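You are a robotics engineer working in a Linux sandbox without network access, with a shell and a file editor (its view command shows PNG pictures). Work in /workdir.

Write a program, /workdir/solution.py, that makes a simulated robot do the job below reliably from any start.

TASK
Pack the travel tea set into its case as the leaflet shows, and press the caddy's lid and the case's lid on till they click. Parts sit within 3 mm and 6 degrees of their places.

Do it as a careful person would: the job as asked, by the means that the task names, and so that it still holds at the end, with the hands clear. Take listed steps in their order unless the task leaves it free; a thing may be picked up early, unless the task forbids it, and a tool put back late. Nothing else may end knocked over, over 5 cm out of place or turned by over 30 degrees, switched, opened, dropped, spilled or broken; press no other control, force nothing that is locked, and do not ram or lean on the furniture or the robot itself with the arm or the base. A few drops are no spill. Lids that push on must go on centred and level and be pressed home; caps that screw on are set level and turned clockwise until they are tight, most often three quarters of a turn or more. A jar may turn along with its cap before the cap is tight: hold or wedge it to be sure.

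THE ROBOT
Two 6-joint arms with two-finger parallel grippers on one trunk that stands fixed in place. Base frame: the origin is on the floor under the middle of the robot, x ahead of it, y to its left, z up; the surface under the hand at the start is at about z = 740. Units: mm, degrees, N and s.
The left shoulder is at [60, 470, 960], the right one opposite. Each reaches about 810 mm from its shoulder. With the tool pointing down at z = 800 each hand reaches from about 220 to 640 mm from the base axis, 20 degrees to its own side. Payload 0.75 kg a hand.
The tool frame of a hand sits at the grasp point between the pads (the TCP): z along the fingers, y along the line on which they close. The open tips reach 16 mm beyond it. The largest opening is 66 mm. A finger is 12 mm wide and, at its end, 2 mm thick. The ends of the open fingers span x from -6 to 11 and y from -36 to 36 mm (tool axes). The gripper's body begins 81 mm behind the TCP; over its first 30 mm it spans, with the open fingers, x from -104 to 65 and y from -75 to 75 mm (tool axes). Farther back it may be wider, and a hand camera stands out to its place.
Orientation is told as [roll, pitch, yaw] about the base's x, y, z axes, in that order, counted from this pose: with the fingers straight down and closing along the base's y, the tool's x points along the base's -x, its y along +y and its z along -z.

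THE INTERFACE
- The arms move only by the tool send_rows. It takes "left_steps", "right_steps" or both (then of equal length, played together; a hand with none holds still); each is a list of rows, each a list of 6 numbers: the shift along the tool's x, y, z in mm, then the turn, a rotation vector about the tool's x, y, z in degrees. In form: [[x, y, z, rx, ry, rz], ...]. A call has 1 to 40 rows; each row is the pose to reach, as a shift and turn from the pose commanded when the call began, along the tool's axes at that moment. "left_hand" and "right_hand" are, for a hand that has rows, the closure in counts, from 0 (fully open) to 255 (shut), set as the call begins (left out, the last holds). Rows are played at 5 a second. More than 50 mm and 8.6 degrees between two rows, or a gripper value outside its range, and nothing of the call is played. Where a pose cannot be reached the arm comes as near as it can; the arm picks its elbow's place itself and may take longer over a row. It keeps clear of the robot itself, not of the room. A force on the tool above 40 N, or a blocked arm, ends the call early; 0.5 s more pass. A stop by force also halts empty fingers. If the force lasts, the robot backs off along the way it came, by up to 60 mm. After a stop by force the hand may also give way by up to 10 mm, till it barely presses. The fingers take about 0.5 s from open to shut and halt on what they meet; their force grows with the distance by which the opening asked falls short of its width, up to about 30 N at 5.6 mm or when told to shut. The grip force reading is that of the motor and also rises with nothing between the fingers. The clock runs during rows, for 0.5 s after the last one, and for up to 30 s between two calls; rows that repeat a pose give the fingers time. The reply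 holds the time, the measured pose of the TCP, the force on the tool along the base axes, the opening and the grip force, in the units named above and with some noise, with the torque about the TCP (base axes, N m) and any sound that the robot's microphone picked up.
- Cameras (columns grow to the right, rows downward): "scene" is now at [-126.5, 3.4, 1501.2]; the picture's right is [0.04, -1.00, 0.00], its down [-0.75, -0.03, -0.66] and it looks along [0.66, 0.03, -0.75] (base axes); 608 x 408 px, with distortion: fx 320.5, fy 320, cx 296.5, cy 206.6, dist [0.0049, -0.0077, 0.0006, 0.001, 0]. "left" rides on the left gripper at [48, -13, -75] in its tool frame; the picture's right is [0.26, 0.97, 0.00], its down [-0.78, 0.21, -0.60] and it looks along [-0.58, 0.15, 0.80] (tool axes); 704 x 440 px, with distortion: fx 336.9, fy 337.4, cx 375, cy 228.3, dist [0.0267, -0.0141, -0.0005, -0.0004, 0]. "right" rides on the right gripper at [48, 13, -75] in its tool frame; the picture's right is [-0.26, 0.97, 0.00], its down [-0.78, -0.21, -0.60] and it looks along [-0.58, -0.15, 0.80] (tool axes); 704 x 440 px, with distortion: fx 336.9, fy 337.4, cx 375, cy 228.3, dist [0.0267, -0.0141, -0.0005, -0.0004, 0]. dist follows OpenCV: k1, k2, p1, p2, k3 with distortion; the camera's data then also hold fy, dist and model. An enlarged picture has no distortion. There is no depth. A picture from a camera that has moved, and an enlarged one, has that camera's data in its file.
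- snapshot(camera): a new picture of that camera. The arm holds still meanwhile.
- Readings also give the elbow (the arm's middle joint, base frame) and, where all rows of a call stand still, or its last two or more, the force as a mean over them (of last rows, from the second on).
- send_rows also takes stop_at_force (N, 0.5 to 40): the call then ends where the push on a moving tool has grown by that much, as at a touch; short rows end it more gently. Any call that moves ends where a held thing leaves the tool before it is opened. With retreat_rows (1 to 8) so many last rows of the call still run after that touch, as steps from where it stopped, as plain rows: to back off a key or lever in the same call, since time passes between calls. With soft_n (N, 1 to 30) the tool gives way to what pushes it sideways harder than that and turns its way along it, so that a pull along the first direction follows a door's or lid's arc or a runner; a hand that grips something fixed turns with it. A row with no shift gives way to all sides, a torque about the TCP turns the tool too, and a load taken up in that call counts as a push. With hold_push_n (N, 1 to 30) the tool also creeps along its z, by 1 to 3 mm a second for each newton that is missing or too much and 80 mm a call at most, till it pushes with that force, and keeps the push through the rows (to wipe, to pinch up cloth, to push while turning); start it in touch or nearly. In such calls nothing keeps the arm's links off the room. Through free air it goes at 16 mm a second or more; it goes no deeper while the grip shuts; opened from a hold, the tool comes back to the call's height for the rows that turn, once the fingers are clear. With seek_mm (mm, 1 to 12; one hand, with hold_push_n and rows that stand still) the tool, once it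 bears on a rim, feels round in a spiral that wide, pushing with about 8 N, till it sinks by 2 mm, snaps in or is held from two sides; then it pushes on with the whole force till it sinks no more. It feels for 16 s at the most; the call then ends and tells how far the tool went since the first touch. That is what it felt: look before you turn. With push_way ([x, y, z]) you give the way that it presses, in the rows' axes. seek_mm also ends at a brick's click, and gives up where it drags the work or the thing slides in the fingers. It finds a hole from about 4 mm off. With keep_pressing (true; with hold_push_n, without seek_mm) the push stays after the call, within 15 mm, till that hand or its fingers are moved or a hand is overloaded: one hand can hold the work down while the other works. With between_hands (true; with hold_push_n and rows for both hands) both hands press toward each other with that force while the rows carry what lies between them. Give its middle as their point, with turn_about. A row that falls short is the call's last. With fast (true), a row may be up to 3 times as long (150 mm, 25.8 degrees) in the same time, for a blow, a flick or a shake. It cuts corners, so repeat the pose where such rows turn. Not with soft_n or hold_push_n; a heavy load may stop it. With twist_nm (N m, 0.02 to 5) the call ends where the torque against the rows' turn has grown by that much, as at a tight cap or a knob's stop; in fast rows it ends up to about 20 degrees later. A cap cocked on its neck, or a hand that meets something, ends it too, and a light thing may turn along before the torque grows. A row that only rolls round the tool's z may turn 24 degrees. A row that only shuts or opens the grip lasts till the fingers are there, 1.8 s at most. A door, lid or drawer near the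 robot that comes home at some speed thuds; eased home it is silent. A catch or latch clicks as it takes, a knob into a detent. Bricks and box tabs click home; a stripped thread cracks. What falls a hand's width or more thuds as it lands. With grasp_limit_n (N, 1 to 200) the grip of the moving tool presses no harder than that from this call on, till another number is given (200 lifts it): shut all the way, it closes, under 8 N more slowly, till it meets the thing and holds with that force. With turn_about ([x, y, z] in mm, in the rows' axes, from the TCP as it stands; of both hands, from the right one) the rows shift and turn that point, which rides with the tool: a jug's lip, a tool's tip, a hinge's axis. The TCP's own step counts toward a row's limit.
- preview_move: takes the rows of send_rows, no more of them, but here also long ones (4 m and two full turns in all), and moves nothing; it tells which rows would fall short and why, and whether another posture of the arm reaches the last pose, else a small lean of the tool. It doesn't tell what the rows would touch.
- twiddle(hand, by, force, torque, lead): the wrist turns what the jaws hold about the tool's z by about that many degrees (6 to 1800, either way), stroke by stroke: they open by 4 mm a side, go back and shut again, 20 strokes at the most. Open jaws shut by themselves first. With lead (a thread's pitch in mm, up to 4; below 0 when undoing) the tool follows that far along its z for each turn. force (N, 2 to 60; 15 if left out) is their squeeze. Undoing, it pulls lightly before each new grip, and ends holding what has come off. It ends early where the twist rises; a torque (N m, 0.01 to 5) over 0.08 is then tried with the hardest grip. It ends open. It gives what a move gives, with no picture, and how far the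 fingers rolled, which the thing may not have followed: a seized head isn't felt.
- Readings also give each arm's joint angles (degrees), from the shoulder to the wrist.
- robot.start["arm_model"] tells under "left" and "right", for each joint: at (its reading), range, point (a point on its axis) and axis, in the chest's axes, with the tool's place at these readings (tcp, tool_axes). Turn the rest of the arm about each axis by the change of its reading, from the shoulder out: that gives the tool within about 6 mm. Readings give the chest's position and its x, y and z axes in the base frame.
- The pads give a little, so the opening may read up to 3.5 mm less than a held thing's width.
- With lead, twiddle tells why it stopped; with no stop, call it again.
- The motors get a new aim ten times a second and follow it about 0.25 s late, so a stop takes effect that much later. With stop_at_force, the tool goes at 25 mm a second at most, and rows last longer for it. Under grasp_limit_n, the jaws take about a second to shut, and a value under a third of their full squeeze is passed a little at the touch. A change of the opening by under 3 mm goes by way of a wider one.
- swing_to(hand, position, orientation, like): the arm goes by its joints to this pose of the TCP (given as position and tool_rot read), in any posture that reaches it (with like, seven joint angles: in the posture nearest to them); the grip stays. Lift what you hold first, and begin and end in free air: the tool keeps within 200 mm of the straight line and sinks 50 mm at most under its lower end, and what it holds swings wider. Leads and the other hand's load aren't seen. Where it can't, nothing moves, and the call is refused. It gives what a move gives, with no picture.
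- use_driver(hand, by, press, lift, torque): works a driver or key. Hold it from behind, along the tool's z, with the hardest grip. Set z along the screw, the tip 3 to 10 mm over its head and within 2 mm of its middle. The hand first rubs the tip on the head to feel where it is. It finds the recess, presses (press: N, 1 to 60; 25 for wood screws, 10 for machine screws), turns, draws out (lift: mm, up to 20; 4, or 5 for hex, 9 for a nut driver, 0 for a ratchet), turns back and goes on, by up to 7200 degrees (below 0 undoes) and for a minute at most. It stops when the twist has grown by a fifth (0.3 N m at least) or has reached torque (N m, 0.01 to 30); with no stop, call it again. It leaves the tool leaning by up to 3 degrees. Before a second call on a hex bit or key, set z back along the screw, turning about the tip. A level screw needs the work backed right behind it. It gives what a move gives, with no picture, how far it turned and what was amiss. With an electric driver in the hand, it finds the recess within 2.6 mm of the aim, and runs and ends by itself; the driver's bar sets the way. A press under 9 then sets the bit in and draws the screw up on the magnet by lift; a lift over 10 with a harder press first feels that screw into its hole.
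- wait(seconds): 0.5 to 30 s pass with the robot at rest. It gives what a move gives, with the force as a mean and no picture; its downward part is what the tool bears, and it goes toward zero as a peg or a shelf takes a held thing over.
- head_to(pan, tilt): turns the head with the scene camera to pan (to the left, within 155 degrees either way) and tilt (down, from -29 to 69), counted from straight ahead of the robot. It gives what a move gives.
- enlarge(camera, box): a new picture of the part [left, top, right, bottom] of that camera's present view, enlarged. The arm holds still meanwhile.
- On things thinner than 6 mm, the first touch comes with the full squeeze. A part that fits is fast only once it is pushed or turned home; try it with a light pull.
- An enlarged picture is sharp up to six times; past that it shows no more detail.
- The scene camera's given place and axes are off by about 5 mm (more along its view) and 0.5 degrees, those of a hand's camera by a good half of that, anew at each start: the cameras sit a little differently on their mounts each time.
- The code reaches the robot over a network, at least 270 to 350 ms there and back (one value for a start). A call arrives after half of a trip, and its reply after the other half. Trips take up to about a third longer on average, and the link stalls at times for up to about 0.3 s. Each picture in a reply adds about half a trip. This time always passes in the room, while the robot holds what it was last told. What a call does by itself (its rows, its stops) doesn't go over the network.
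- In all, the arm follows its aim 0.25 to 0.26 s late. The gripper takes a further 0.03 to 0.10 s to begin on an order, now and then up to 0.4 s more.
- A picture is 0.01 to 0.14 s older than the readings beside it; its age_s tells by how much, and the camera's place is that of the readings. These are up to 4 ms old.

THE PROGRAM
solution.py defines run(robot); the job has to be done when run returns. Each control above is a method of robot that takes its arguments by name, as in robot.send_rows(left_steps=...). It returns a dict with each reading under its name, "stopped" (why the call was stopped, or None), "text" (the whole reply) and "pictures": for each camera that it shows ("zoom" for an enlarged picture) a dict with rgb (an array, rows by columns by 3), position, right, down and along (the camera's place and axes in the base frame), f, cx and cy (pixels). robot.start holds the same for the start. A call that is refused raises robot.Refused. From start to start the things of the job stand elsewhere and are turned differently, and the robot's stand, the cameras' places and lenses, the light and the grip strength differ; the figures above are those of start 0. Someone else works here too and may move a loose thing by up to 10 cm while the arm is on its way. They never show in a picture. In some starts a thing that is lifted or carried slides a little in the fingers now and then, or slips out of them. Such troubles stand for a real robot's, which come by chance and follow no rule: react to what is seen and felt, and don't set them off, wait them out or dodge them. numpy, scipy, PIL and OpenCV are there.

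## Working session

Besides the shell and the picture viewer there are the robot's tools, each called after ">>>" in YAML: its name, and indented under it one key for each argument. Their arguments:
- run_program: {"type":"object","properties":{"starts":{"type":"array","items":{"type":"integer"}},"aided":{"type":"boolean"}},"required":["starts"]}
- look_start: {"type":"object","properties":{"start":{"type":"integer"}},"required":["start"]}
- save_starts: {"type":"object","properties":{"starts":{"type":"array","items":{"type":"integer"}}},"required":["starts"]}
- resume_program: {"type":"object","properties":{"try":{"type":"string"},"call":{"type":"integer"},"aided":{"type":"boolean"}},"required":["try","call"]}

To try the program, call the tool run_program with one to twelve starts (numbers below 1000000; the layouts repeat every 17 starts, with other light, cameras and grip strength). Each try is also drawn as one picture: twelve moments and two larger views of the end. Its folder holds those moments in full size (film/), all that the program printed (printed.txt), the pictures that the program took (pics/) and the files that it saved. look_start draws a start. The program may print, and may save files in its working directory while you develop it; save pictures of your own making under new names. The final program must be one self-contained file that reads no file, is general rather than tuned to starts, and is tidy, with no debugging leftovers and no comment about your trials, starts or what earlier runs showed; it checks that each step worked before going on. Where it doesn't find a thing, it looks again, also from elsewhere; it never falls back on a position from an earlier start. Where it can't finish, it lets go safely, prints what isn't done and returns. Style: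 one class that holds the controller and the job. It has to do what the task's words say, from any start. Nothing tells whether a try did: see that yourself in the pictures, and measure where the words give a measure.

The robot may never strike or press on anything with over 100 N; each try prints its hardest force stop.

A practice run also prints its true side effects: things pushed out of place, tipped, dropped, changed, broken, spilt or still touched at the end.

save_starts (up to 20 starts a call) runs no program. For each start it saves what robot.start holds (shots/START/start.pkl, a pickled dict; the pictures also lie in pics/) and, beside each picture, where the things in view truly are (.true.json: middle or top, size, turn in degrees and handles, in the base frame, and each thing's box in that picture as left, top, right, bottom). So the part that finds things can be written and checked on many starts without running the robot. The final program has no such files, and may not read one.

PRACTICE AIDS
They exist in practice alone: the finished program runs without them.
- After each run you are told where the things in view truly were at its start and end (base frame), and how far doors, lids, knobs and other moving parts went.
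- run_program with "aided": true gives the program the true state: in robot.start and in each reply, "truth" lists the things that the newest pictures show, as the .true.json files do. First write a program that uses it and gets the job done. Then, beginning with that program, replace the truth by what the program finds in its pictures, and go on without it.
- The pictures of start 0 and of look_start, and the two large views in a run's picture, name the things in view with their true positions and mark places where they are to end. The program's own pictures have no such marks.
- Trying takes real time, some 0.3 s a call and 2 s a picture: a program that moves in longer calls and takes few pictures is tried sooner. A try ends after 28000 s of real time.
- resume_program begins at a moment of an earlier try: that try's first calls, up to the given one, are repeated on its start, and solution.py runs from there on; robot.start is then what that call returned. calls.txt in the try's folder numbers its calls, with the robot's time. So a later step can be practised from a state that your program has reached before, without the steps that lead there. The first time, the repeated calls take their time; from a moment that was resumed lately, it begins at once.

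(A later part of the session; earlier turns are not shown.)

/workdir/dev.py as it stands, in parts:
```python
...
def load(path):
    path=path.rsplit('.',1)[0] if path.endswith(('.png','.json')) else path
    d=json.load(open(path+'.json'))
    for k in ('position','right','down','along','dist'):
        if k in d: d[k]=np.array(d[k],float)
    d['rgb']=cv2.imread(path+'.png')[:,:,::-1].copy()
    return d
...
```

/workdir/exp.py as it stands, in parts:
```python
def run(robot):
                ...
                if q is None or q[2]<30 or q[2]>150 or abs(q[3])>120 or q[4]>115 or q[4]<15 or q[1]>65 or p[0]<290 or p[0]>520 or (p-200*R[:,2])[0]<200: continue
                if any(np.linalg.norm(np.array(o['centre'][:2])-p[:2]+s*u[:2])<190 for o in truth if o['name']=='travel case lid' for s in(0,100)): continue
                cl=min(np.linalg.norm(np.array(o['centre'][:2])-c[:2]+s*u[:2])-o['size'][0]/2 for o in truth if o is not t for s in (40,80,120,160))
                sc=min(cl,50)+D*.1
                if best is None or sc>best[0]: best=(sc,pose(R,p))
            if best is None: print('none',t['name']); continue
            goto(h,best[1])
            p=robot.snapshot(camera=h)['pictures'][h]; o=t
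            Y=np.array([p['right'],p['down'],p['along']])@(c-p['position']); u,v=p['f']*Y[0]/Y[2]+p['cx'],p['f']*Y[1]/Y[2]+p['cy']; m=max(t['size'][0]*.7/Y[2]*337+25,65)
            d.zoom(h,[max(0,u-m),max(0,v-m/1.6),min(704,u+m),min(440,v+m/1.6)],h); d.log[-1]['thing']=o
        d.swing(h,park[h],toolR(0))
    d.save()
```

View /workdir/v/a.png

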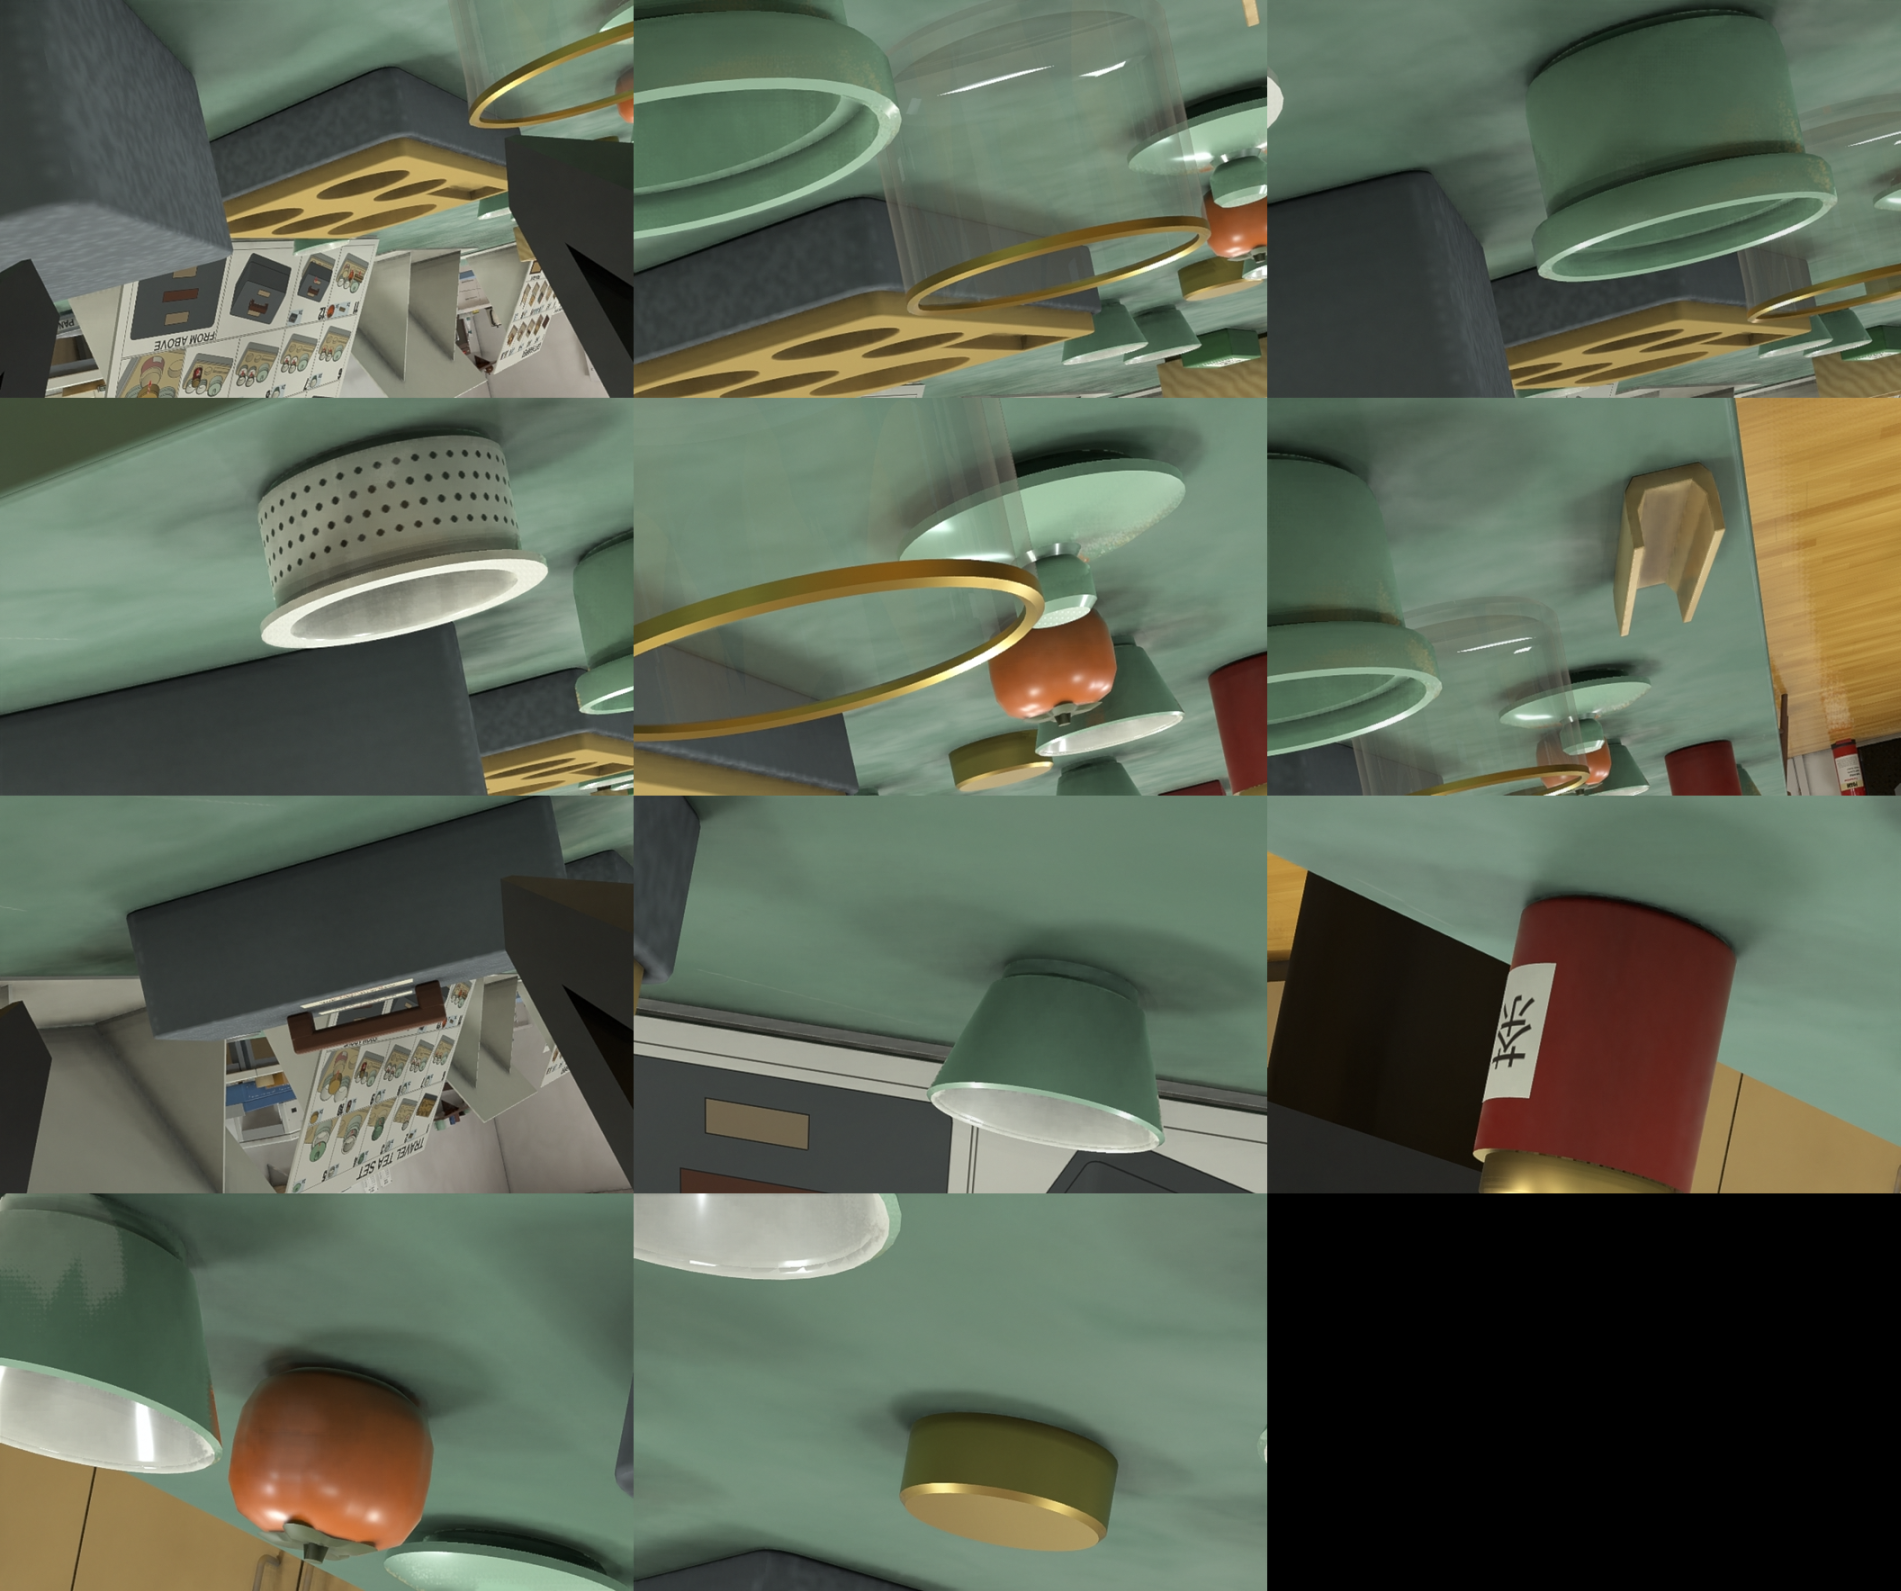

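```bash
cd /workdir; cat > p1_math.py <<'E'
"""Packs the travel tea set into its case, in the order of the leaflet.

Lengths are in mm and angles in degrees. A pose is a 4 x 4 matrix in the base frame; a part's
own frame lies in the middle of its underside, with z up.
"""
import cv2
import numpy as np
from scipy.spatial.transform import Rotation

X, Y, Z = np.eye(3)
RAD = np.pi / 180


# ---------------------------------------------------------------- poses

def rot(vector):
    return cv2.Rodrigues(np.asarray(vector, float) * RAD)[0]


def rotvec(matrix):
    return Rotation.from_matrix(matrix[:3, :3]).as_rotvec(degrees=True)


def pose(position=(0, 0, 0), rotation=np.eye(3)):
    result = np.eye(4)
    result[:3, :3], result[:3, 3] = rotation, position
    return result


def upright(x, y, z, yaw=0.0):
    return pose((x, y, z), rot(Z * yaw))


def inverse(frame):
    return pose(-frame[:3, 3] @ frame[:3, :3], frame[:3, :3].T)


def apply(frame, points):
    return np.asarray(points, float) @ frame[:3, :3].T + frame[:3, 3]


def nudged(frame, twist):
    """The pose shifted, and turned about its own origin, along the outer axes."""
    return pose(frame[:3, 3] + twist[:3], rot(twist[3:]) @ frame[:3, :3])


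def shifted(frame, shift):
    return pose(frame[:3, 3] + shift, frame[:3, :3])


def gap(start, end):
    """The twist with which nudged() takes start to end."""
    return np.r_[end[:3, 3] - start[:3, 3], rotvec(end[:3, :3] @ start[:3, :3].T)]


def lever(arm):
    """Takes a twist about one point to the same twist about a point that lies arm away."""
    result = np.eye(6)
    result[:3, 3:] = np.cross(np.eye(3), arm).T * RAD
    return result


def both(rotation):
    """Takes a twist from the axes of this rotation to the outer ones."""
    return np.kron(np.eye(2), rotation[:3, :3])


def yaw_of(frame):
    return np.arctan2(frame[1, 0], frame[0, 0]) / RAD


def tilt_of(frame):
    return np.arccos(np.clip(frame[2, 2], -1, 1)) / RAD


def wrapped(angle, period=360.0):
    return (angle + period / 2) % period - period / 2


def norm(vectors):
    return np.linalg.norm(vectors, axis=-1)


def unit(vectors):
    return vectors / (norm(vectors)[..., None] + 1e-9)


def spread(shift, turn):
    """Covariance of a twist from standard deviations (one for all axes, or one for each)."""
    return np.diag(np.r_[np.broadcast_to(shift, 3), np.broadcast_to(turn, 3)].astype(float) ** 2)

E
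cat > p2_shapes.py <<'E'

# ---------------------------------------------------------------- shapes
# An edge is a set of rows: point (3), tangent (3), outward way (3), rounding radius, and the
# step in brightness going outward (1 brighter, -1 darker, 0 not known).

def edge_rows(points, tangents, outward, rounding, step):
    rows = np.zeros((len(points), 11))
    rows[:, :3], rows[:, 3:6], rows[:, 6:9] = points, tangents, outward
    rows[:, 9], rows[:, 10] = rounding, step
    return rows


def ring(radius, z, step=0, rounding=0.0, centre=(0, 0), count=72):
    angle = (np.arange(count) + 0.5) * 2 * np.pi / count
    out = np.c_[np.cos(angle), np.sin(angle), np.zeros(count)]
    return edge_rows(out * radius + [*centre, z], np.cross(Z, out), out, rounding, step)


def line(start, end, outward, step=0, rounding=0.0, pitch=4.0):
    start, end = np.array(start, float), np.array(end, float)
    count = max(2, round(norm(end - start) / pitch))
    share = (np.arange(count)[:, None] + 0.5) / count
    return edge_rows(start + share * (end - start), unit(end - start), outward, rounding, step)


def rectangle(half_x, half_y, z, step=0, rounding=0.0, centre=(0, 0), corner=0.0, pitch=4.0):
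    middle = np.array([*centre, z], float)
    sides = [(X, half_x, Y, half_y), (-X, half_x, Y, half_y), (Y, half_y, X, half_x), (-Y, half_y, X, half_x)]
    return np.vstack([line(middle + out * far - way * (half - corner), middle + out * far + way * (half - corner),
                           out, step, rounding, pitch) for out, far, way, half in sides])


def in_box(points, low, high):
    return np.all((points > low) & (points < high), axis=-1)


class Shape:
    """What a thing looks like (its edges) and the room that it takes (solid)."""

    def __init__(self, edges, radius, height, solid):
        self.fixed_edges = np.vstack(edges)
        self.radius, self.height, self.solid = radius, height, solid

    def edges(self, eye):
        return self.fixed_edges

    def hides(self, points, eye, start=1.6):
        """Which of these points lie behind the thing, seen from the eye (all in its own frame)."""
        way = unit(eye - points)
        to_middle = Z * self.height / 2 - points
        ball = np.hypot(self.radius, self.height / 2)
        nearest = np.sum(to_middle * way, axis=1)
        hidden = np.zeros(len(points), bool)
        near = (norm(to_middle - nearest[:, None] * way) < ball) & (nearest > -ball)
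        along = np.maximum(nearest[near] - ball, start)[:, None] + np.arange(0, 2 * ball, max(0.9, ball / 70))
        along = np.minimum(along, norm(eye - points[near])[:, None])
        hidden[near] = self.solid(points[near, None] + along[..., None] * way[near, None]).any(axis=1)
        return hidden


class Round(Shape):
    """A turned part, given by its half section; flanks are the walls whose outline shows."""
    FINE = 4

    def __init__(self, section, rings, flanks=(), clear=False):
        self.section, self.flanks = np.array(section, float), flanks
        radius, height = self.section.max(axis=0)
        self.filled = np.zeros((int(height * self.FINE) + 4, int(radius * self.FINE) + 4), np.uint8)
        if not clear:
            cv2.fillPoly(self.filled, [np.int32(self.section * self.FINE + [0, 1])], 1)
            self.filled = cv2.erode(self.filled, np.ones((3, 3), np.uint8))
        super().__init__(rings, radius, height, self.within)

    def within(self, points):
        row = np.clip(points[..., 2] * self.FINE + 1, 0, len(self.filled) - 1).astype(int)
        column = np.minimum(np.hypot(points[..., 0], points[..., 1]) * self.FINE, self.filled.shape[1] - 1)
        return self.filled[row, column.astype(int)] > 0

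    def edges(self, eye):
        rows = [self.fixed_edges]
        for (r0, z0), (r1, z1) in self.flanks:
            cosine = (r0 + (eye[2] - z0) * (r1 - r0) / (z1 - z0)) / (np.hypot(eye[0], eye[1]) + 1e-9)
            for side in (-1, 1) if abs(cosine) < 0.9 else ():
                angle = np.arctan2(eye[1], eye[0]) + side * np.arccos(cosine)
                out = np.array([np.cos(angle), np.sin(angle), 0])
                rows.append(line(out * r0 + Z * z0, out * r1 + Z * z1, out, pitch=3.0))
        return np.vstack(rows)

E
cat > p3_models.py <<'E'

FOAM_TOP = 38.0
WELLS = {'pot': (-61, 20.5, 37, 8), 'cups 1': (12, 33, 25, 14.5), 'cups 2': (72, 33, 25, 14.5),
         'persimmon': (16, -32, 20, 24), 'caddy': (72, -30, 23, 8)}   # x, y, radius, floor
SLOT = (-56, -42, 44, 12, 31)                                         # x, y, half length, half width, floor

SHAPES = {
    'case': Shape(
        [ring(r, FOAM_TOP, 1, centre=(x, y), count=round(1.5 * r)) for x, y, r, _ in WELLS.values()]
        + [rectangle(*SLOT[2:4], FOAM_TOP, 1, centre=SLOT[:2], corner=2),
           rectangle(105, 65, FOAM_TOP, -1, corner=7, pitch=5)],
        130, FOAM_TOP, lambda p: in_box(p, (-104, -64, 0), (104, 64, FOAM_TOP - 1))),
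    'pitcher': Round(
        [(0, 0), (34, 0), (36, 2), (36, 55), (33.5, 55), (33.5, 4), (0, 4)],
        [ring(35, 54, 0, 1.2), ring(35, 54, 0, -1.2)], clear=True),
    'teapot': Round(
        [(0, 0), (30, 0), (32.5, 3), (32.5, 36), (37, 36), (37, 46), (33.5, 46), (33.5, 39), (29.5, 39), (29.5, 4), (0, 4)],
        [ring(36.5, 45.5, -1, 0.5), ring(33.5, 46, 1), ring(29.5, 39, 1)], [((32.5, 4), (32.5, 34))]),
    'strainer': Round(
        [(0, 0), (28.5, 0), (28.5, 28), (32.5, 28), (32.5, 30), (25.5, 30), (25.5, 3), (0, 3)],
        [ring(32.5, 30, -1), ring(25.5, 30, 1)], [((28.5, 2), (28.5, 26))]),
    'teapot lid': Round(
        [(0, 0), (24, 0), (24, 6), (32.5, 6), (32.5, 8), (6, 15), (5, 18), (7.5, 20), (7.5, 26), (6, 28), (0, 28)],
        [ring(32, 7.5, -1, 0.5), ring(6, 28, 0, count=24)]),
    'cup': Round(
        [(0, 0), (15, 0), (15, 3), (17, 3), (26, 30), (24.3, 30), (15.3, 5), (0, 5)],
        [ring(25.5, 29.5, -1, 0.5)], [((17, 3), (26, 30))]),
    'caddy': Round(
        [(0, 0), (22, 0), (22, 47), (20.5, 47), (20.5, 58), (19, 58), (19, 3), (0, 3)],
        [ring(22, 0.5, 1), ring(22, 47), ring(19, 58, 1)], [((22, 2), (22, 45))]),
    'caddy lid': Round(
        [(0, 0), (23, 0), (23, 15), (22, 16), (0, 16)],
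        [ring(23, 14.8), ring(23, 0.3)], [((23, 1), (23, 14))]),
    'persimmon': Round(
        [(0, 0), (10, 0), (16, 5), (19, 15), (17, 22), (12, 26), (2, 27), (2, 30), (0, 30)],
        [ring(5.5, 13.5, 0, 13.5)]),
}

E
cat > p4_vision.py <<'E'

# ---------------------------------------------------------------- pictures

def sample(image, pixels):
    pixels = np.asarray(pixels, np.float32)
    if pixels.ndim == 2:
        return sample(image, pixels[None])[0]
    return cv2.remap(image, pixels, None, cv2.INTER_LINEAR, borderMode=cv2.BORDER_REPLICATE)


class Fit:
    """A thing's pose in a camera's frame, what the picture tells of it, and how well it matches."""

    def __init__(self, frame, information, score, seen):
        self.frame, self.information, self.score, self.seen = frame, information, score, seen


class Picture:
    """One picture, with the pose of its camera (x right, y down, z along the view)."""
    STRIDE = 0.5   # pixels between samples across an edge

    def __init__(self, data):
        self.rgb = np.asarray(data['rgb'])
        self.size = np.array(self.rgb.shape[1::-1])
        self.focal = np.array([data['f'], data.get('fy', data['f'])], float)
        self.centre = np.array([data['cx'], data['cy']], float)
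        self.lens = np.asarray(data.get('dist', np.zeros(5)), float)
        axes = np.array([data['right'], data['down'], data['along']], float).T
        self.camera = pose(data['position'], Rotation.from_matrix(axes).as_matrix())
        self.smooth = cv2.GaussianBlur(self.rgb.astype(np.float32), (0, 0), 0.7)
        self.screens = []   # (shape, pose in the camera's frame) of what may hide other things

    def pixels(self, points):
        flat = np.clip(points[..., :2] / np.maximum(points[..., 2:], 1e-3), -1.6, 1.6)
        x, y = flat[..., 0], flat[..., 1]
        k1, k2, p1, p2, k3 = self.lens
        r2 = x * x + y * y
        gain = 1 + r2 * (k1 + r2 * (k2 + r2 * k3))
        bent = np.stack([x * gain + 2 * p1 * x * y + p2 * (r2 + 2 * x * x),
                         y * gain + 2 * p2 * x * y + p1 * (r2 + 2 * y * y)], axis=-1)
        return bent * self.focal + self.centre

    def holds(self, pixels, border=3):
        return np.all((pixels > border) & (pixels < self.size - 1 - border), axis=-1)

    def visible_edges(self, shape, frame):
        eye = inverse(frame)[:3, 3]
        edges = shape.edges(eye)
        points = apply(frame, edges[:, :3]) + self.outward(edges, frame) * edges[:, 9:10]
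        keep = self.holds(self.pixels(points)) & ~shape.hides(apply(inverse(frame), points), eye)
        for other, where in self.screens:
            back = inverse(where)
            keep[keep] = ~other.hides(apply(back, points[keep]), back[:3, 3], start=0.0)
        return edges[keep]

    @staticmethod
    def outward(edges, frame):
        way = unit(np.cross(edges[:, 3:6] @ frame[:3, :3].T, apply(frame, edges[:, :3])))
        return way * np.sign(np.sum(way * (edges[:, 6:9] @ frame[:3, :3].T), axis=1))[:, None]

    def trace(self, edges, frame):
        """Pixels and outward normals of edge points, and how a twist moves them along these."""
        out = self.outward(edges, frame)
        points = apply(frame, edges[:, :3]) + out * edges[:, 9:10]
        pixels = self.pixels(points)
        slopes = np.stack([self.pixels(points + 0.1 * axis) - pixels for axis in np.eye(3)], axis=-1) / 0.1
        tangent = unit(np.einsum('nij,nj->ni', slopes, edges[:, 3:6] @ frame[:3, :3].T))
        normals = np.c_[-tangent[:, 1], tangent[:, 0]]
        normals *= np.sign(np.einsum('ni,nij,nj->n', normals, slopes, out))[:, None]
        pull = np.einsum('ni,nij->nj', normals, slopes)
        return pixels, normals, np.c_[pull, np.cross(points - frame[:3, 3], pull) * RAD]

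    def responses(self, edges, pixels, normals, reach):
        """Contrast across each edge, at offsets of up to reach pixels: from 0 (none) toward 1."""
        count = int(np.ceil(reach / self.STRIDE))
        offsets = np.arange(-count - 2, count + 3) * self.STRIDE
        spots = pixels[:, None] + offsets[:, None] * normals[:, None]
        tangents = np.c_[-normals[:, 1], normals[:, 0]][:, None]
        colour = sum(sample(self.smooth, spots + side * tangents) for side in (-1.5, 0, 1.5)) / 3
        change = colour[:, 4:] - colour[:, :-4]
        light = change.mean(axis=2)
        tint = norm(change - light[..., None])
        signed = np.where(edges[:, 10:] == 0, np.abs(light), np.maximum(light * edges[:, 10:], -0.3 * light * edges[:, 10:]))
        contrast = np.hypot(signed, tint) / (colour.mean(axis=(1, 2))[:, None] + 40)
        return offsets[2:-2], contrast / (contrast + 0.06) * self.holds(spots[:, 2:-2], 1)

    def ridges(self, edges, pixels, normals, reach):
        """The responses where they peak, and the exact offsets of these peaks."""
        offsets, response = self.responses(edges, pixels, normals, reach + self.STRIDE)
        before, here, after = response[:, :-2], response[:, 1:-1], response[:, 2:]
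        peak = (here >= before) & (here > after)
        exact = offsets[1:-1] + self.STRIDE * np.clip(0.5 * (before - after) / (before - 2 * here + after - 1e-9), -1, 1)
        return exact, here * peak

    def guess(self, shape, frame, doubt, tries=1500, best=3):
        """Poses within the doubt (a covariance) whose edges fall on those of the picture."""
        edges = self.visible_edges(shape, frame)
        if len(edges) < 12:
            return []
        pixels, normals, slopes = self.trace(edges, frame)
        random = np.random.default_rng(0)
        root = np.linalg.cholesky(doubt)
        width = np.sqrt(np.mean((slopes @ root) ** 2) * 6)
        exact, strength = self.ridges(edges, pixels, normals, min(3.5 * width, 45) + 3)
        half, rows = exact.shape[1] // 2, np.arange(len(edges))
        draws = random.normal(size=(tries, 6)) * 1.2
        for blur in np.geomspace(max(width / 3, 1.5), 1.0, 4):
            span = np.arange(-int(4 * blur), int(4 * blur) + 1)
            near = np.max([np.roll(strength, k, axis=1) * np.exp(-0.5 * (k * self.STRIDE / blur) ** 2) for k in span], axis=0)
            columns = np.clip(np.rint(draws @ (slopes @ root).T / self.STRIDE).astype(int) + half, 0, 2 * half)
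            merit = near[rows, columns].mean(axis=1) - 0.004 * np.sum(draws ** 2, axis=1)
            leaders = draws[np.argsort(-merit)[:tries // 15]]
            local = np.linalg.inv(np.eye(6) + (slopes @ root).T @ (slopes @ root) / len(edges) / (0.4 * blur) ** 2)
            draws = np.vstack([leaders, np.repeat(leaders, 14, axis=0)
                               + random.normal(size=(14 * len(leaders), 6)) @ np.linalg.cholesky(local).T * 0.6])
        kept = []
        for twist in leaders @ root.T:
            if len(kept) < best and all(np.std(slopes @ (twist - other)) > 1.5 for other in kept):
                kept.append(twist)
        return [nudged(frame, twist) for twist in kept]

    def refine(self, shape, frame, expected, doubt, blurs=(3, 2.2, 1.5, 1.2, 1, 1)):
        """Pulls the edges onto those of the picture, held toward the expected pose by its doubt."""
        prior = np.linalg.inv(doubt)
        for step, blur in enumerate(blurs):
            if step % 3 == 0:
                edges = self.visible_edges(shape, frame)
                if len(edges) < 12:
                    return None
            pixels, normals, slopes = self.trace(edges, frame)
            exact, strength = self.ridges(edges, pixels, normals, 2.5 * blur)
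            merit = strength ** 2 * np.exp(-0.5 * (exact / (1.3 * blur)) ** 2)
            pick = np.arange(len(edges)), merit.argmax(axis=1)
            miss, found = exact[pick], strength[pick]
            twist = np.zeros(6)
            for _ in range(3):
                weight = found ** 2 / (1 + ((miss - slopes @ twist) / (0.6 * blur)) ** 2) ** 2
                information = slopes.T @ (slopes * weight[:, None]) * 1.5
                twist = np.linalg.solve(information + prior, slopes.T @ (miss * weight) * 1.5 + prior @ gap(frame, expected))
            frame = nudged(frame, twist)
        score = np.mean(found * np.exp(-0.5 * ((miss - slopes @ twist) / 0.9) ** 2))
        return Fit(frame, information, score, len(edges))

    def fit(self, shape, expected, doubt, start=None):
        """The best match of a shape near the expected pose (in the camera's frame), or None."""
        starts = self.guess(shape, expected, doubt) if start is None else self.guess(shape, *start)
        fits = [self.refine(shape, frame, expected, doubt) for frame in starts]

        def merit(fit):
            off = gap(expected, fit.frame)
            return fit.score - 0.003 * off @ np.linalg.solve(doubt, off)
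        return max(filter(None, fits), key=merit, default=None)

E
cat > lib.py <<'E'
import glob,pickle,json,time
exec(''.join(open(f).read() for f in sorted(glob.glob('/workdir/p[0-9]_*.py'))))
np.set_printoptions(suppress=True,linewidth=170,precision=2)
NAMES={'fitted travel case':'case','glass pitcher':'pitcher','travel teapot':'teapot','china strainer':'strainer','travel teapot lid':'teapot lid','travel cup':'cup','pocket caddy':'caddy','clay persimmon':'persimmon','bamboo leaf scoop':'scoop','pocket caddy lid':'caddy lid','travel case lid':'case lid'}
def tpose(t): return upright(t['centre'][0],t['centre'][1],t['foot_top_z'][0],t['yaw'])
def draw(P,items,scale=2,crop=None,pad=25):
    im=cv2.resize(P.rgb[:,:,::-1],None,fx=scale,fy=scale,interpolation=cv2.INTER_CUBIC); allp=[]
    for shape,frame,col in items:
        e=P.visible_edges(shape,frame)
        if len(e)==0: continue
        px=P.trace(e,frame)[0]; allp.append(px)
        for u,v in px: cv2.circle(im,(int(((u+.5)*scale-.5)*8),int(((v+.5)*scale-.5)*8)),9,col,-1,cv2.LINE_AA,3)
    if crop and allp:
        p=np.vstack(allp); lo=np.maximum(p.min(0)-pad,0)*scale; hi=(p.max(0)+pad)*scale
        im=im[int(lo[1]):int(hi[1]),int(lo[0]):int(hi[0])]; k=crop/max(im.shape[:2]); im=cv2.resize(im,None,fx=k,fy=k,interpolation=cv2.INTER_AREA if k<1 else cv2.INTER_CUBIC)
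    return im
def grid(ims,cols,out):
    h=max(i.shape[0] for i in ims); w=max(i.shape[1] for i in ims); M=np.zeros(((len(ims)+cols-1)//cols*h,cols*w,3),np.uint8)
    for k,i in enumerate(ims): M[k//cols*h:k//cols*h+i.shape[0],k%cols*w:k%cols*w+i.shape[1]]=i
    cv2.imwrite(out,M)
E
cat > t1.py <<'E'
from lib import *
L=pickle.load(open('runs/006_start0/log.pkl','rb'))
ims=[]
for e in L:
    if 'thing' not in e: continue
    t=e['thing']; n=NAMES[t['name']]
    if n not in SHAPES or n=='case': continue
    P=Picture(e['pic']); F=inverse(P.camera)@tpose(t); S=SHAPES[n]
    best=None
    small=P
    for dx in np.arange(-24,25,8):
      for dy in np.arange(-24,25,8):
        f=P.fit(S,F,spread(20,3),start=(shifted(F,[dx,dy,0]),spread([3,3,5],1.5)))
        if f and f.seen>40 and (best is None or f.score>best.score): best=f
    print(n,gap(F,best.frame),best.score,best.seen)
    F=best.frame; eye=inverse(F)[:3,3]; d=unit(np.r_[eye[:2],0]); s=6
    # virtual view: plane through axis facing camera
    u,v=np.meshgrid(np.arange(-40*s,40*s)/s,np.arange(70*s,-15*s,-1)/s)
    W=u[...,None]*np.cross(Z,d)+v[...,None]*Z
    im=sample(P.rgb,P.pixels(apply(F,W)))[:,:,::-1].copy()
    for a in range(-40,41,5): im[:,min((a+40)*s,479)]=im[:,min((a+40)*s,479)]*.6+np.array([0,0,100 if a%10==0 else 0])
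    for a in range(-10,70,5): im[(70-a)*s]=im[(70-a)*s]*.6+np.array([0,0,100 if a%10==0 else 0])
    sec=S.section
    for sg in(-1,): cv2.polylines(im,[np.int32(np.c_[(sg*sec[:,0]+40)*s,(70-sec[:,1])*s])],False,(255,0,255),1)
    ims.append(im)
grid(ims,4,'v/a.png')
E
time python3 t1.py
```

```text
pitcher [17.31 -8.62 -8.34  0.14 -0.03  0.  ] 0.48990115427637093 144
teapot [ 20.18 -13.83   5.81   0.83  -0.19   0.42] 0.4482324233913289 187
strainer [ 16.   -12.75  -0.46   1.5   -0.34   0.97] 0.654008956008315 160
teapot lid [ 21.56 -11.19   7.87   1.36  -0.29  -0.16] 0.5705835087961614 77
cup [22.02  9.01 11.52 -0.14 -0.02 -1.27] 0.6436348422171109 90
caddy [ 2.17 19.19 -1.33 -1.54 -0.39 -1.39] 0.5545853799376727 97
persimmon [  1.73 -16.8   -6.73   0.04   0.01   0.03] 0.17047514556598356 41
caddy lid [11.79 17.47  8.18 -1.71 -0.34 -1.71] 0.6052810310414811 82
real	0m26.818s
user	0m47.788s
sys	0m0.331s
```

View /workdir/v/a.png

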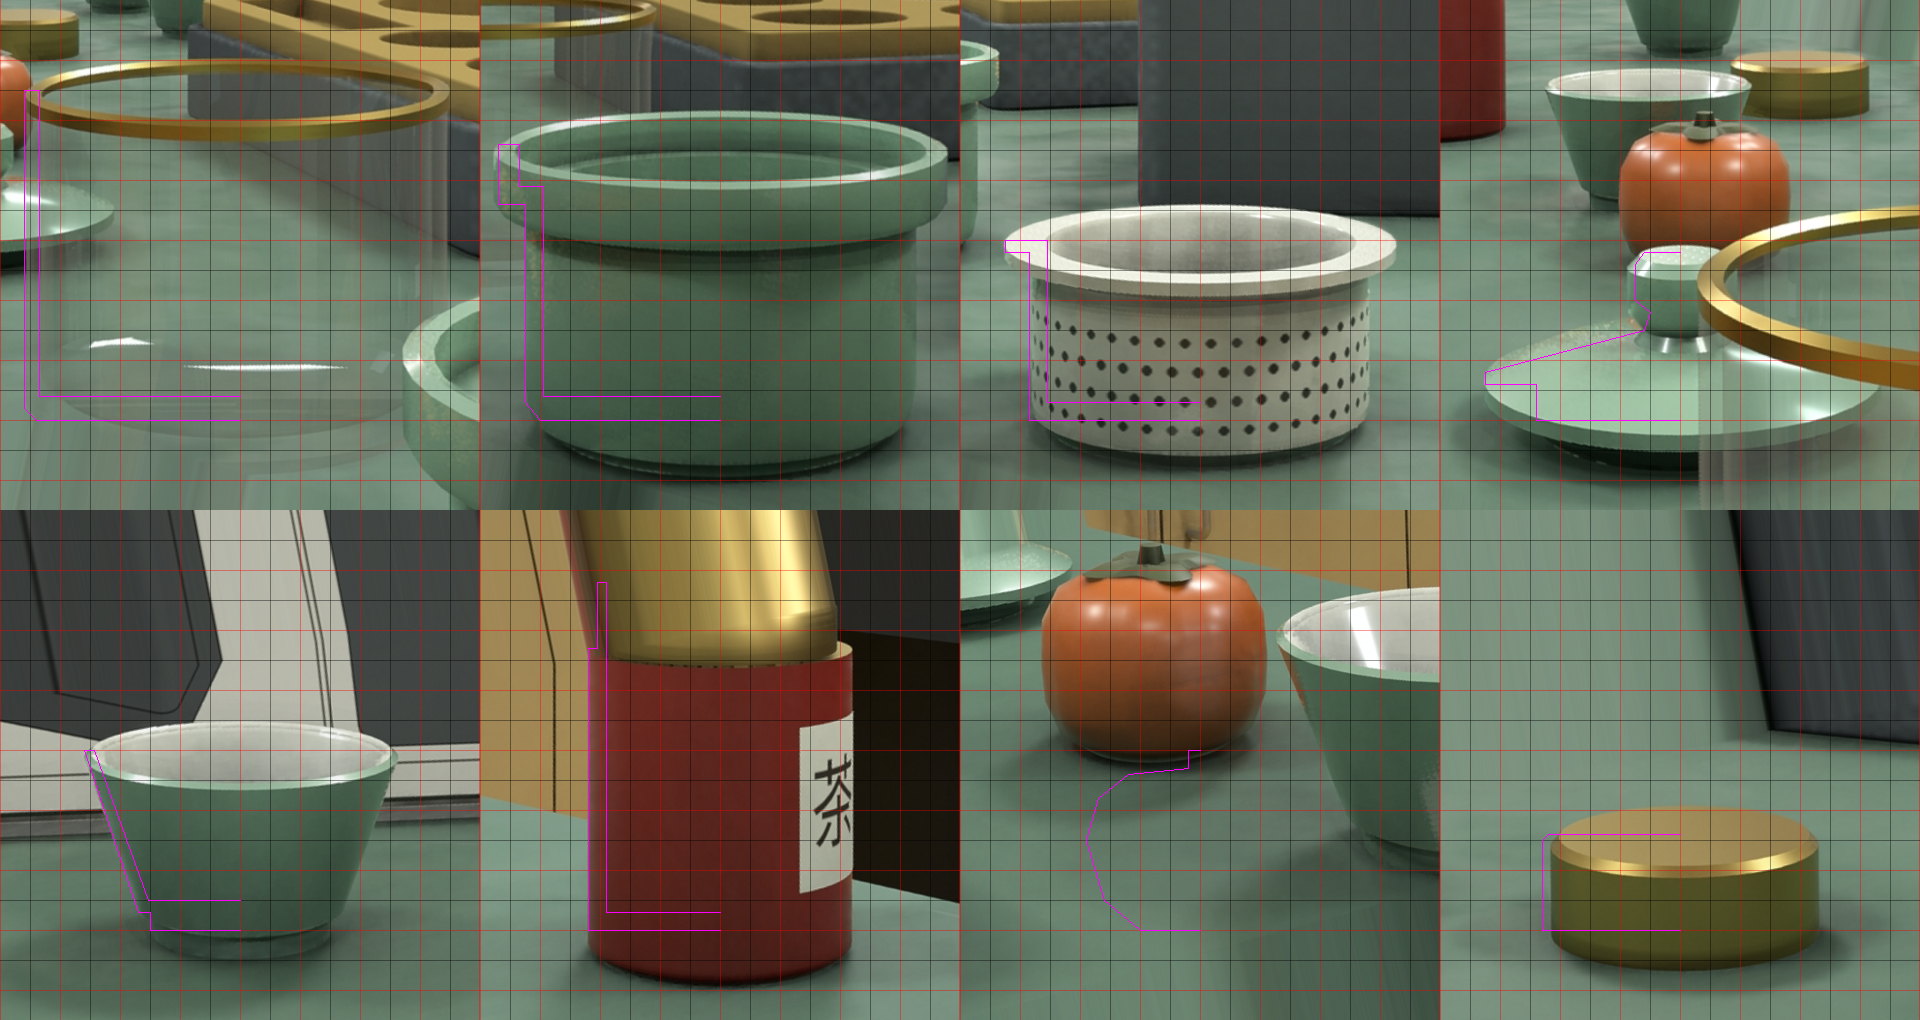

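```bash
cd /workdir; cat > t2.py <<'E'
from lib import *
from kin import *
L=pickle.load(open('runs/004_start0/log.pkl','rb'))
E=[e for e in L if e['what']=='snap' and e.get('name')=='travel cup'][1]
L3=pickle.load(open('runs/003_start0/log.pkl','rb'))
C=[e for e in L3 if e['what']=='snap'][0]
ims=[]
for e,w in((E,66),(C,0)):
    P=Picture(e['pic']); r=e['r']; T=pose(r['left_position'],Rotation.from_euler('xyz',r['left_tool_rot'],degrees=True).as_matrix()@np.diag([-1,1,-1]))
    F=inverse(P.camera)@T; print(inverse(F))
    im=cv2.resize((255*(P.rgb[:,:,::-1]/255.)**.5).astype(np.uint8),None,fx=2.6,fy=2.6,interpolation=cv2.INTER_CUBIC)
    for s in(-1,1):
        V=np.array([[-1.3,0,16],[9.3,0,16],[9.3,1.4,16],[-1.3,1.4,16],[-22.7,4.5,-30],[18.3,4.5,-30],[18.3,22.6,-30],[-22.7,22.6,-30]],float); V[:,1]=s*(V[:,1]+w/2)
        px=P.pixels(apply(F,V))*2.6+.8
        for a,b in[(0,1),(1,2),(2,3),(3,0),(0,4),(1,5),(2,6),(3,7)]: cv2.line(im,tuple(map(int,px[a])),tuple(map(int,px[b])),(0,0,255),1,cv2.LINE_AA)
    ims.append(im[250:900])
grid(ims,1,'v/a.png')
E
python3 t2.py
```

```text
[[  0.26  -0.78  -0.58  47.22]
 [  0.97   0.21   0.15 -12.67]
 [ -0.    -0.6    0.8  -75.04]
 [  0.     0.     0.     1.  ]]
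[[  0.26  -0.78  -0.58  47.47]
 [  0.97   0.21   0.15 -11.98]
 [ -0.    -0.6    0.8  -75.06]
 [  0.     0.     0.     1.  ]]
```

View /workdir/v/a.png

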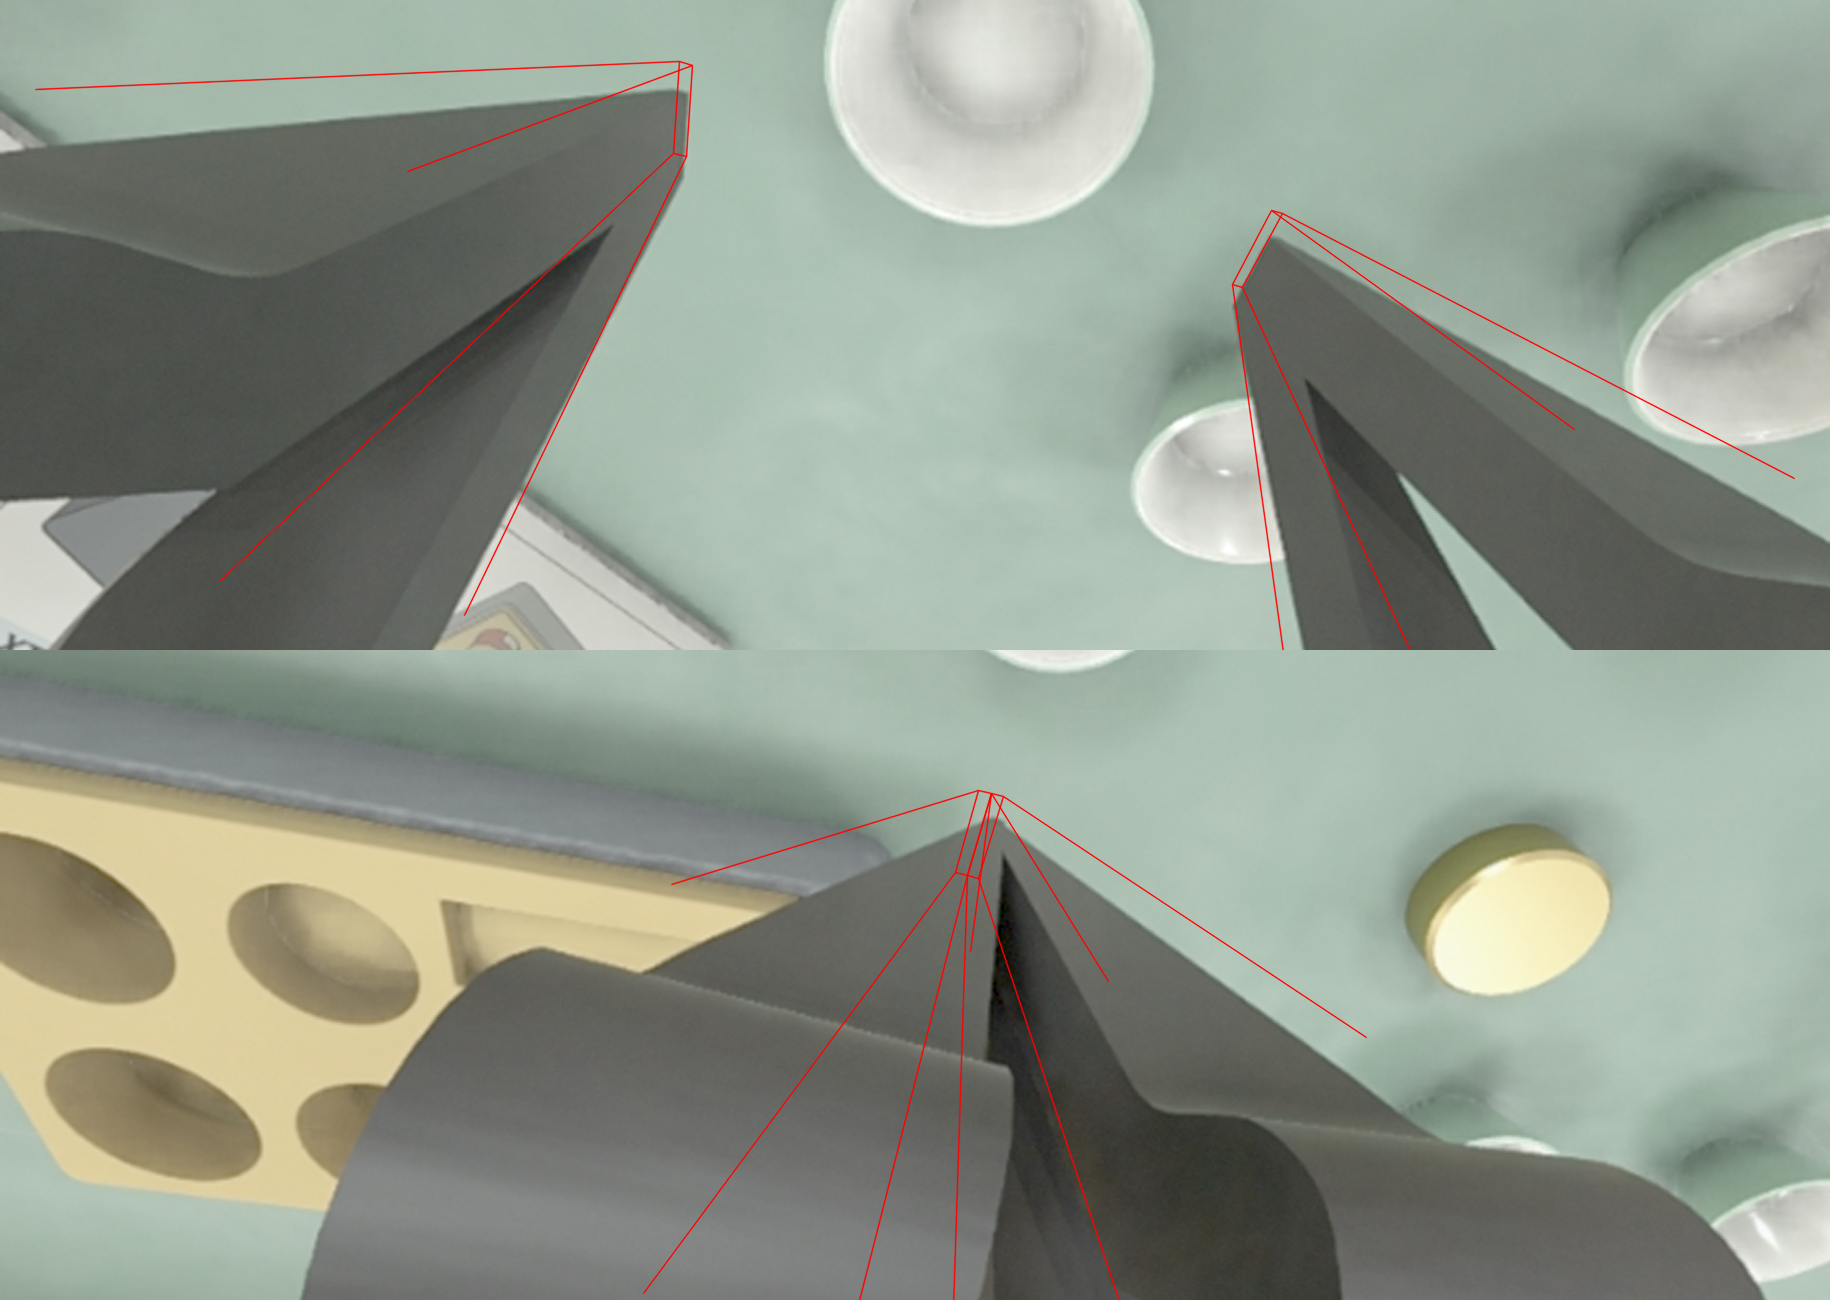

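```bash
cd /workdir; cat > t3.py <<'E'
from lib import *
def fing(k,w=66,L=34):
    xl,xh,t,sl,sh,si,so=k; rows=[]
    for s in(-1,1):
        def V(x,y,d): return [x,s*(y+w/2),16-d]
        rows+=[line(V(xh+sh,t+so,1),V(xh+sh*L,t+so*L,L),X+s*Y,1,pitch=1.5),line(V(xl-sl,si,1),V(xl-sl*L,si*L,L),-X-s*Y,1,pitch=1.5),line(V(xl+.6,0,0),V(xh-.6,0,0),Z-s*Y,1,pitch=.5)]
    return rows
def shp(k): return Shape(fing(k),50,1,lambda p:np.zeros(p.shape[:-1],bool))
k=np.array([-2.5,8,1.2,.46,.19,.098,.46])
D=[]
for s in range(17):
    d=pickle.load(open(f'shots/{s}/start.pkl','rb'))
    for h in('left','right'):
        P=Picture(d['pictures'][h]); T=pose(d[h+'_position'],Rotation.from_euler('xyz',d[h+'_tool_rot'],degrees=True).as_matrix()@np.diag([-1,1,-1]))
        D.append([P,inverse(P.camera)@T,None,d[h+'_gripper_width'],h])
for h in('left','right'):
    M=np.array([inverse(d[1]) for d in D if d[4]==h]); print(M.mean(0).round(4).tolist(),M.std(0).max())
doubt=spread(2.5,.3)
for it in range(6):
    S=shp(k); H=np.zeros((7,7)); g=np.zeros(7); sc=[]
    for d in D:
        P,F0=d[:2]; f=P.fit(S,F0,doubt) if it<3 else P.refine(S,d[2],F0,doubt); d[2]=f.frame; sc.append(f.score)
        e=S.fixed_edges; px,n,J=P.trace(e,f.frame); ex,st=P.ridges(e,px,n,5 if it<3 else 2); pick=np.arange(len(e)),st.argmax(1); m=ex[pick]; w=st[pick]**2/(1+(m/(3 if it<3 else .7))**2)**2*P.holds(px)
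        K=np.array([np.sum((P.trace(shp(k+1e-3*np.eye(7)[j]).fixed_edges,f.frame)[0]-px)*n,1)/1e-3 if len(shp(k+1e-3*np.eye(7)[j]).fixed_edges)==len(e) else 0*m for j in range(7)]).T
        A=J.T@(J*w[:,None])+np.linalg.inv(doubt); B=J.T@(K*w[:,None]); b=J.T@(w*m)+np.linalg.inv(doubt)@gap(f.frame,F0)
        H+=K.T@(K*w[:,None])-B.T@np.linalg.solve(A,B); g+=K.T@(w*m)-B.T@np.linalg.solve(A,b)
    pr=np.diag(1/np.array([1,1,.1,.01,.01,.002,.01])**2)*10
    k=k+np.linalg.solve(H+pr,g); print(k.round(3).tolist(),np.mean(sc),np.min(sc))
G=np.array([gap(np.eye(4),inverse(d[1])@d[2]) for d in D]); print(G[::2].mean(0),G[1::2].mean(0),G.std(0),np.abs(G).max(0))
grid([draw(d[0],[(shp(k),d[2],(0,0,255))],2)[150:650] for d in D[:2]],1,'v/a.png')
E
time python3 t3.py
```

```text
[[0.256, -0.7758, -0.5768, 48.4938], [0.9667, 0.2055, 0.1527, -12.5013], [0.0001, -0.5966, 0.8025, -75.1156], [0.0, 0.0, 0.0, 1.0]] 0.7349775494734105
[[-0.2558, -0.7758, -0.5768, 48.3251], [0.9667, -0.2053, -0.1526, 12.6392], [-0.0001, -0.5967, 0.8025, -74.2481], [0.0, 0.0, 0.0, 1.0]] 0.40984944303937537
[-1.61, 7.866, 1.196, 0.455, 0.193, 0.099, 0.457] 0.6047112428422465 0.562946472388836
[-1.37, 8.215, 1.207, 0.417, 0.191, 0.102, 0.455] 0.6707115433853427 0.6381585139416165
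[-1.335, 8.573, 1.225, 0.387, 0.191, 0.104, 0.456] 0.7591018359713222 0.7204924716738906
[-1.255, 8.764, 1.242, 0.377, 0.192, 0.104, 0.458] 0.837029751913489 0.7997157096001793
[-1.186, 8.89, 1.259, 0.372, 0.193, 0.104, 0.459] 0.8476463270191426 0.8100941841082575
[-1.125, 8.974, 1.275, 0.369, 0.192, 0.103, 0.46] 0.8503602380348558 0.8132869976927365
[ 0.79  0.61 -1.28  0.18 -0.01  0.17] [-0.06  0.23  1.28 -0.08 -0.07 -0.2 ] [2.48 1.62 3.12 0.18 0.11 0.23] [4.9  4.81 6.48 0.39 0.33 0.52]
real	0m8.994s
user	0m13.821s
sys	0m0.232s
```

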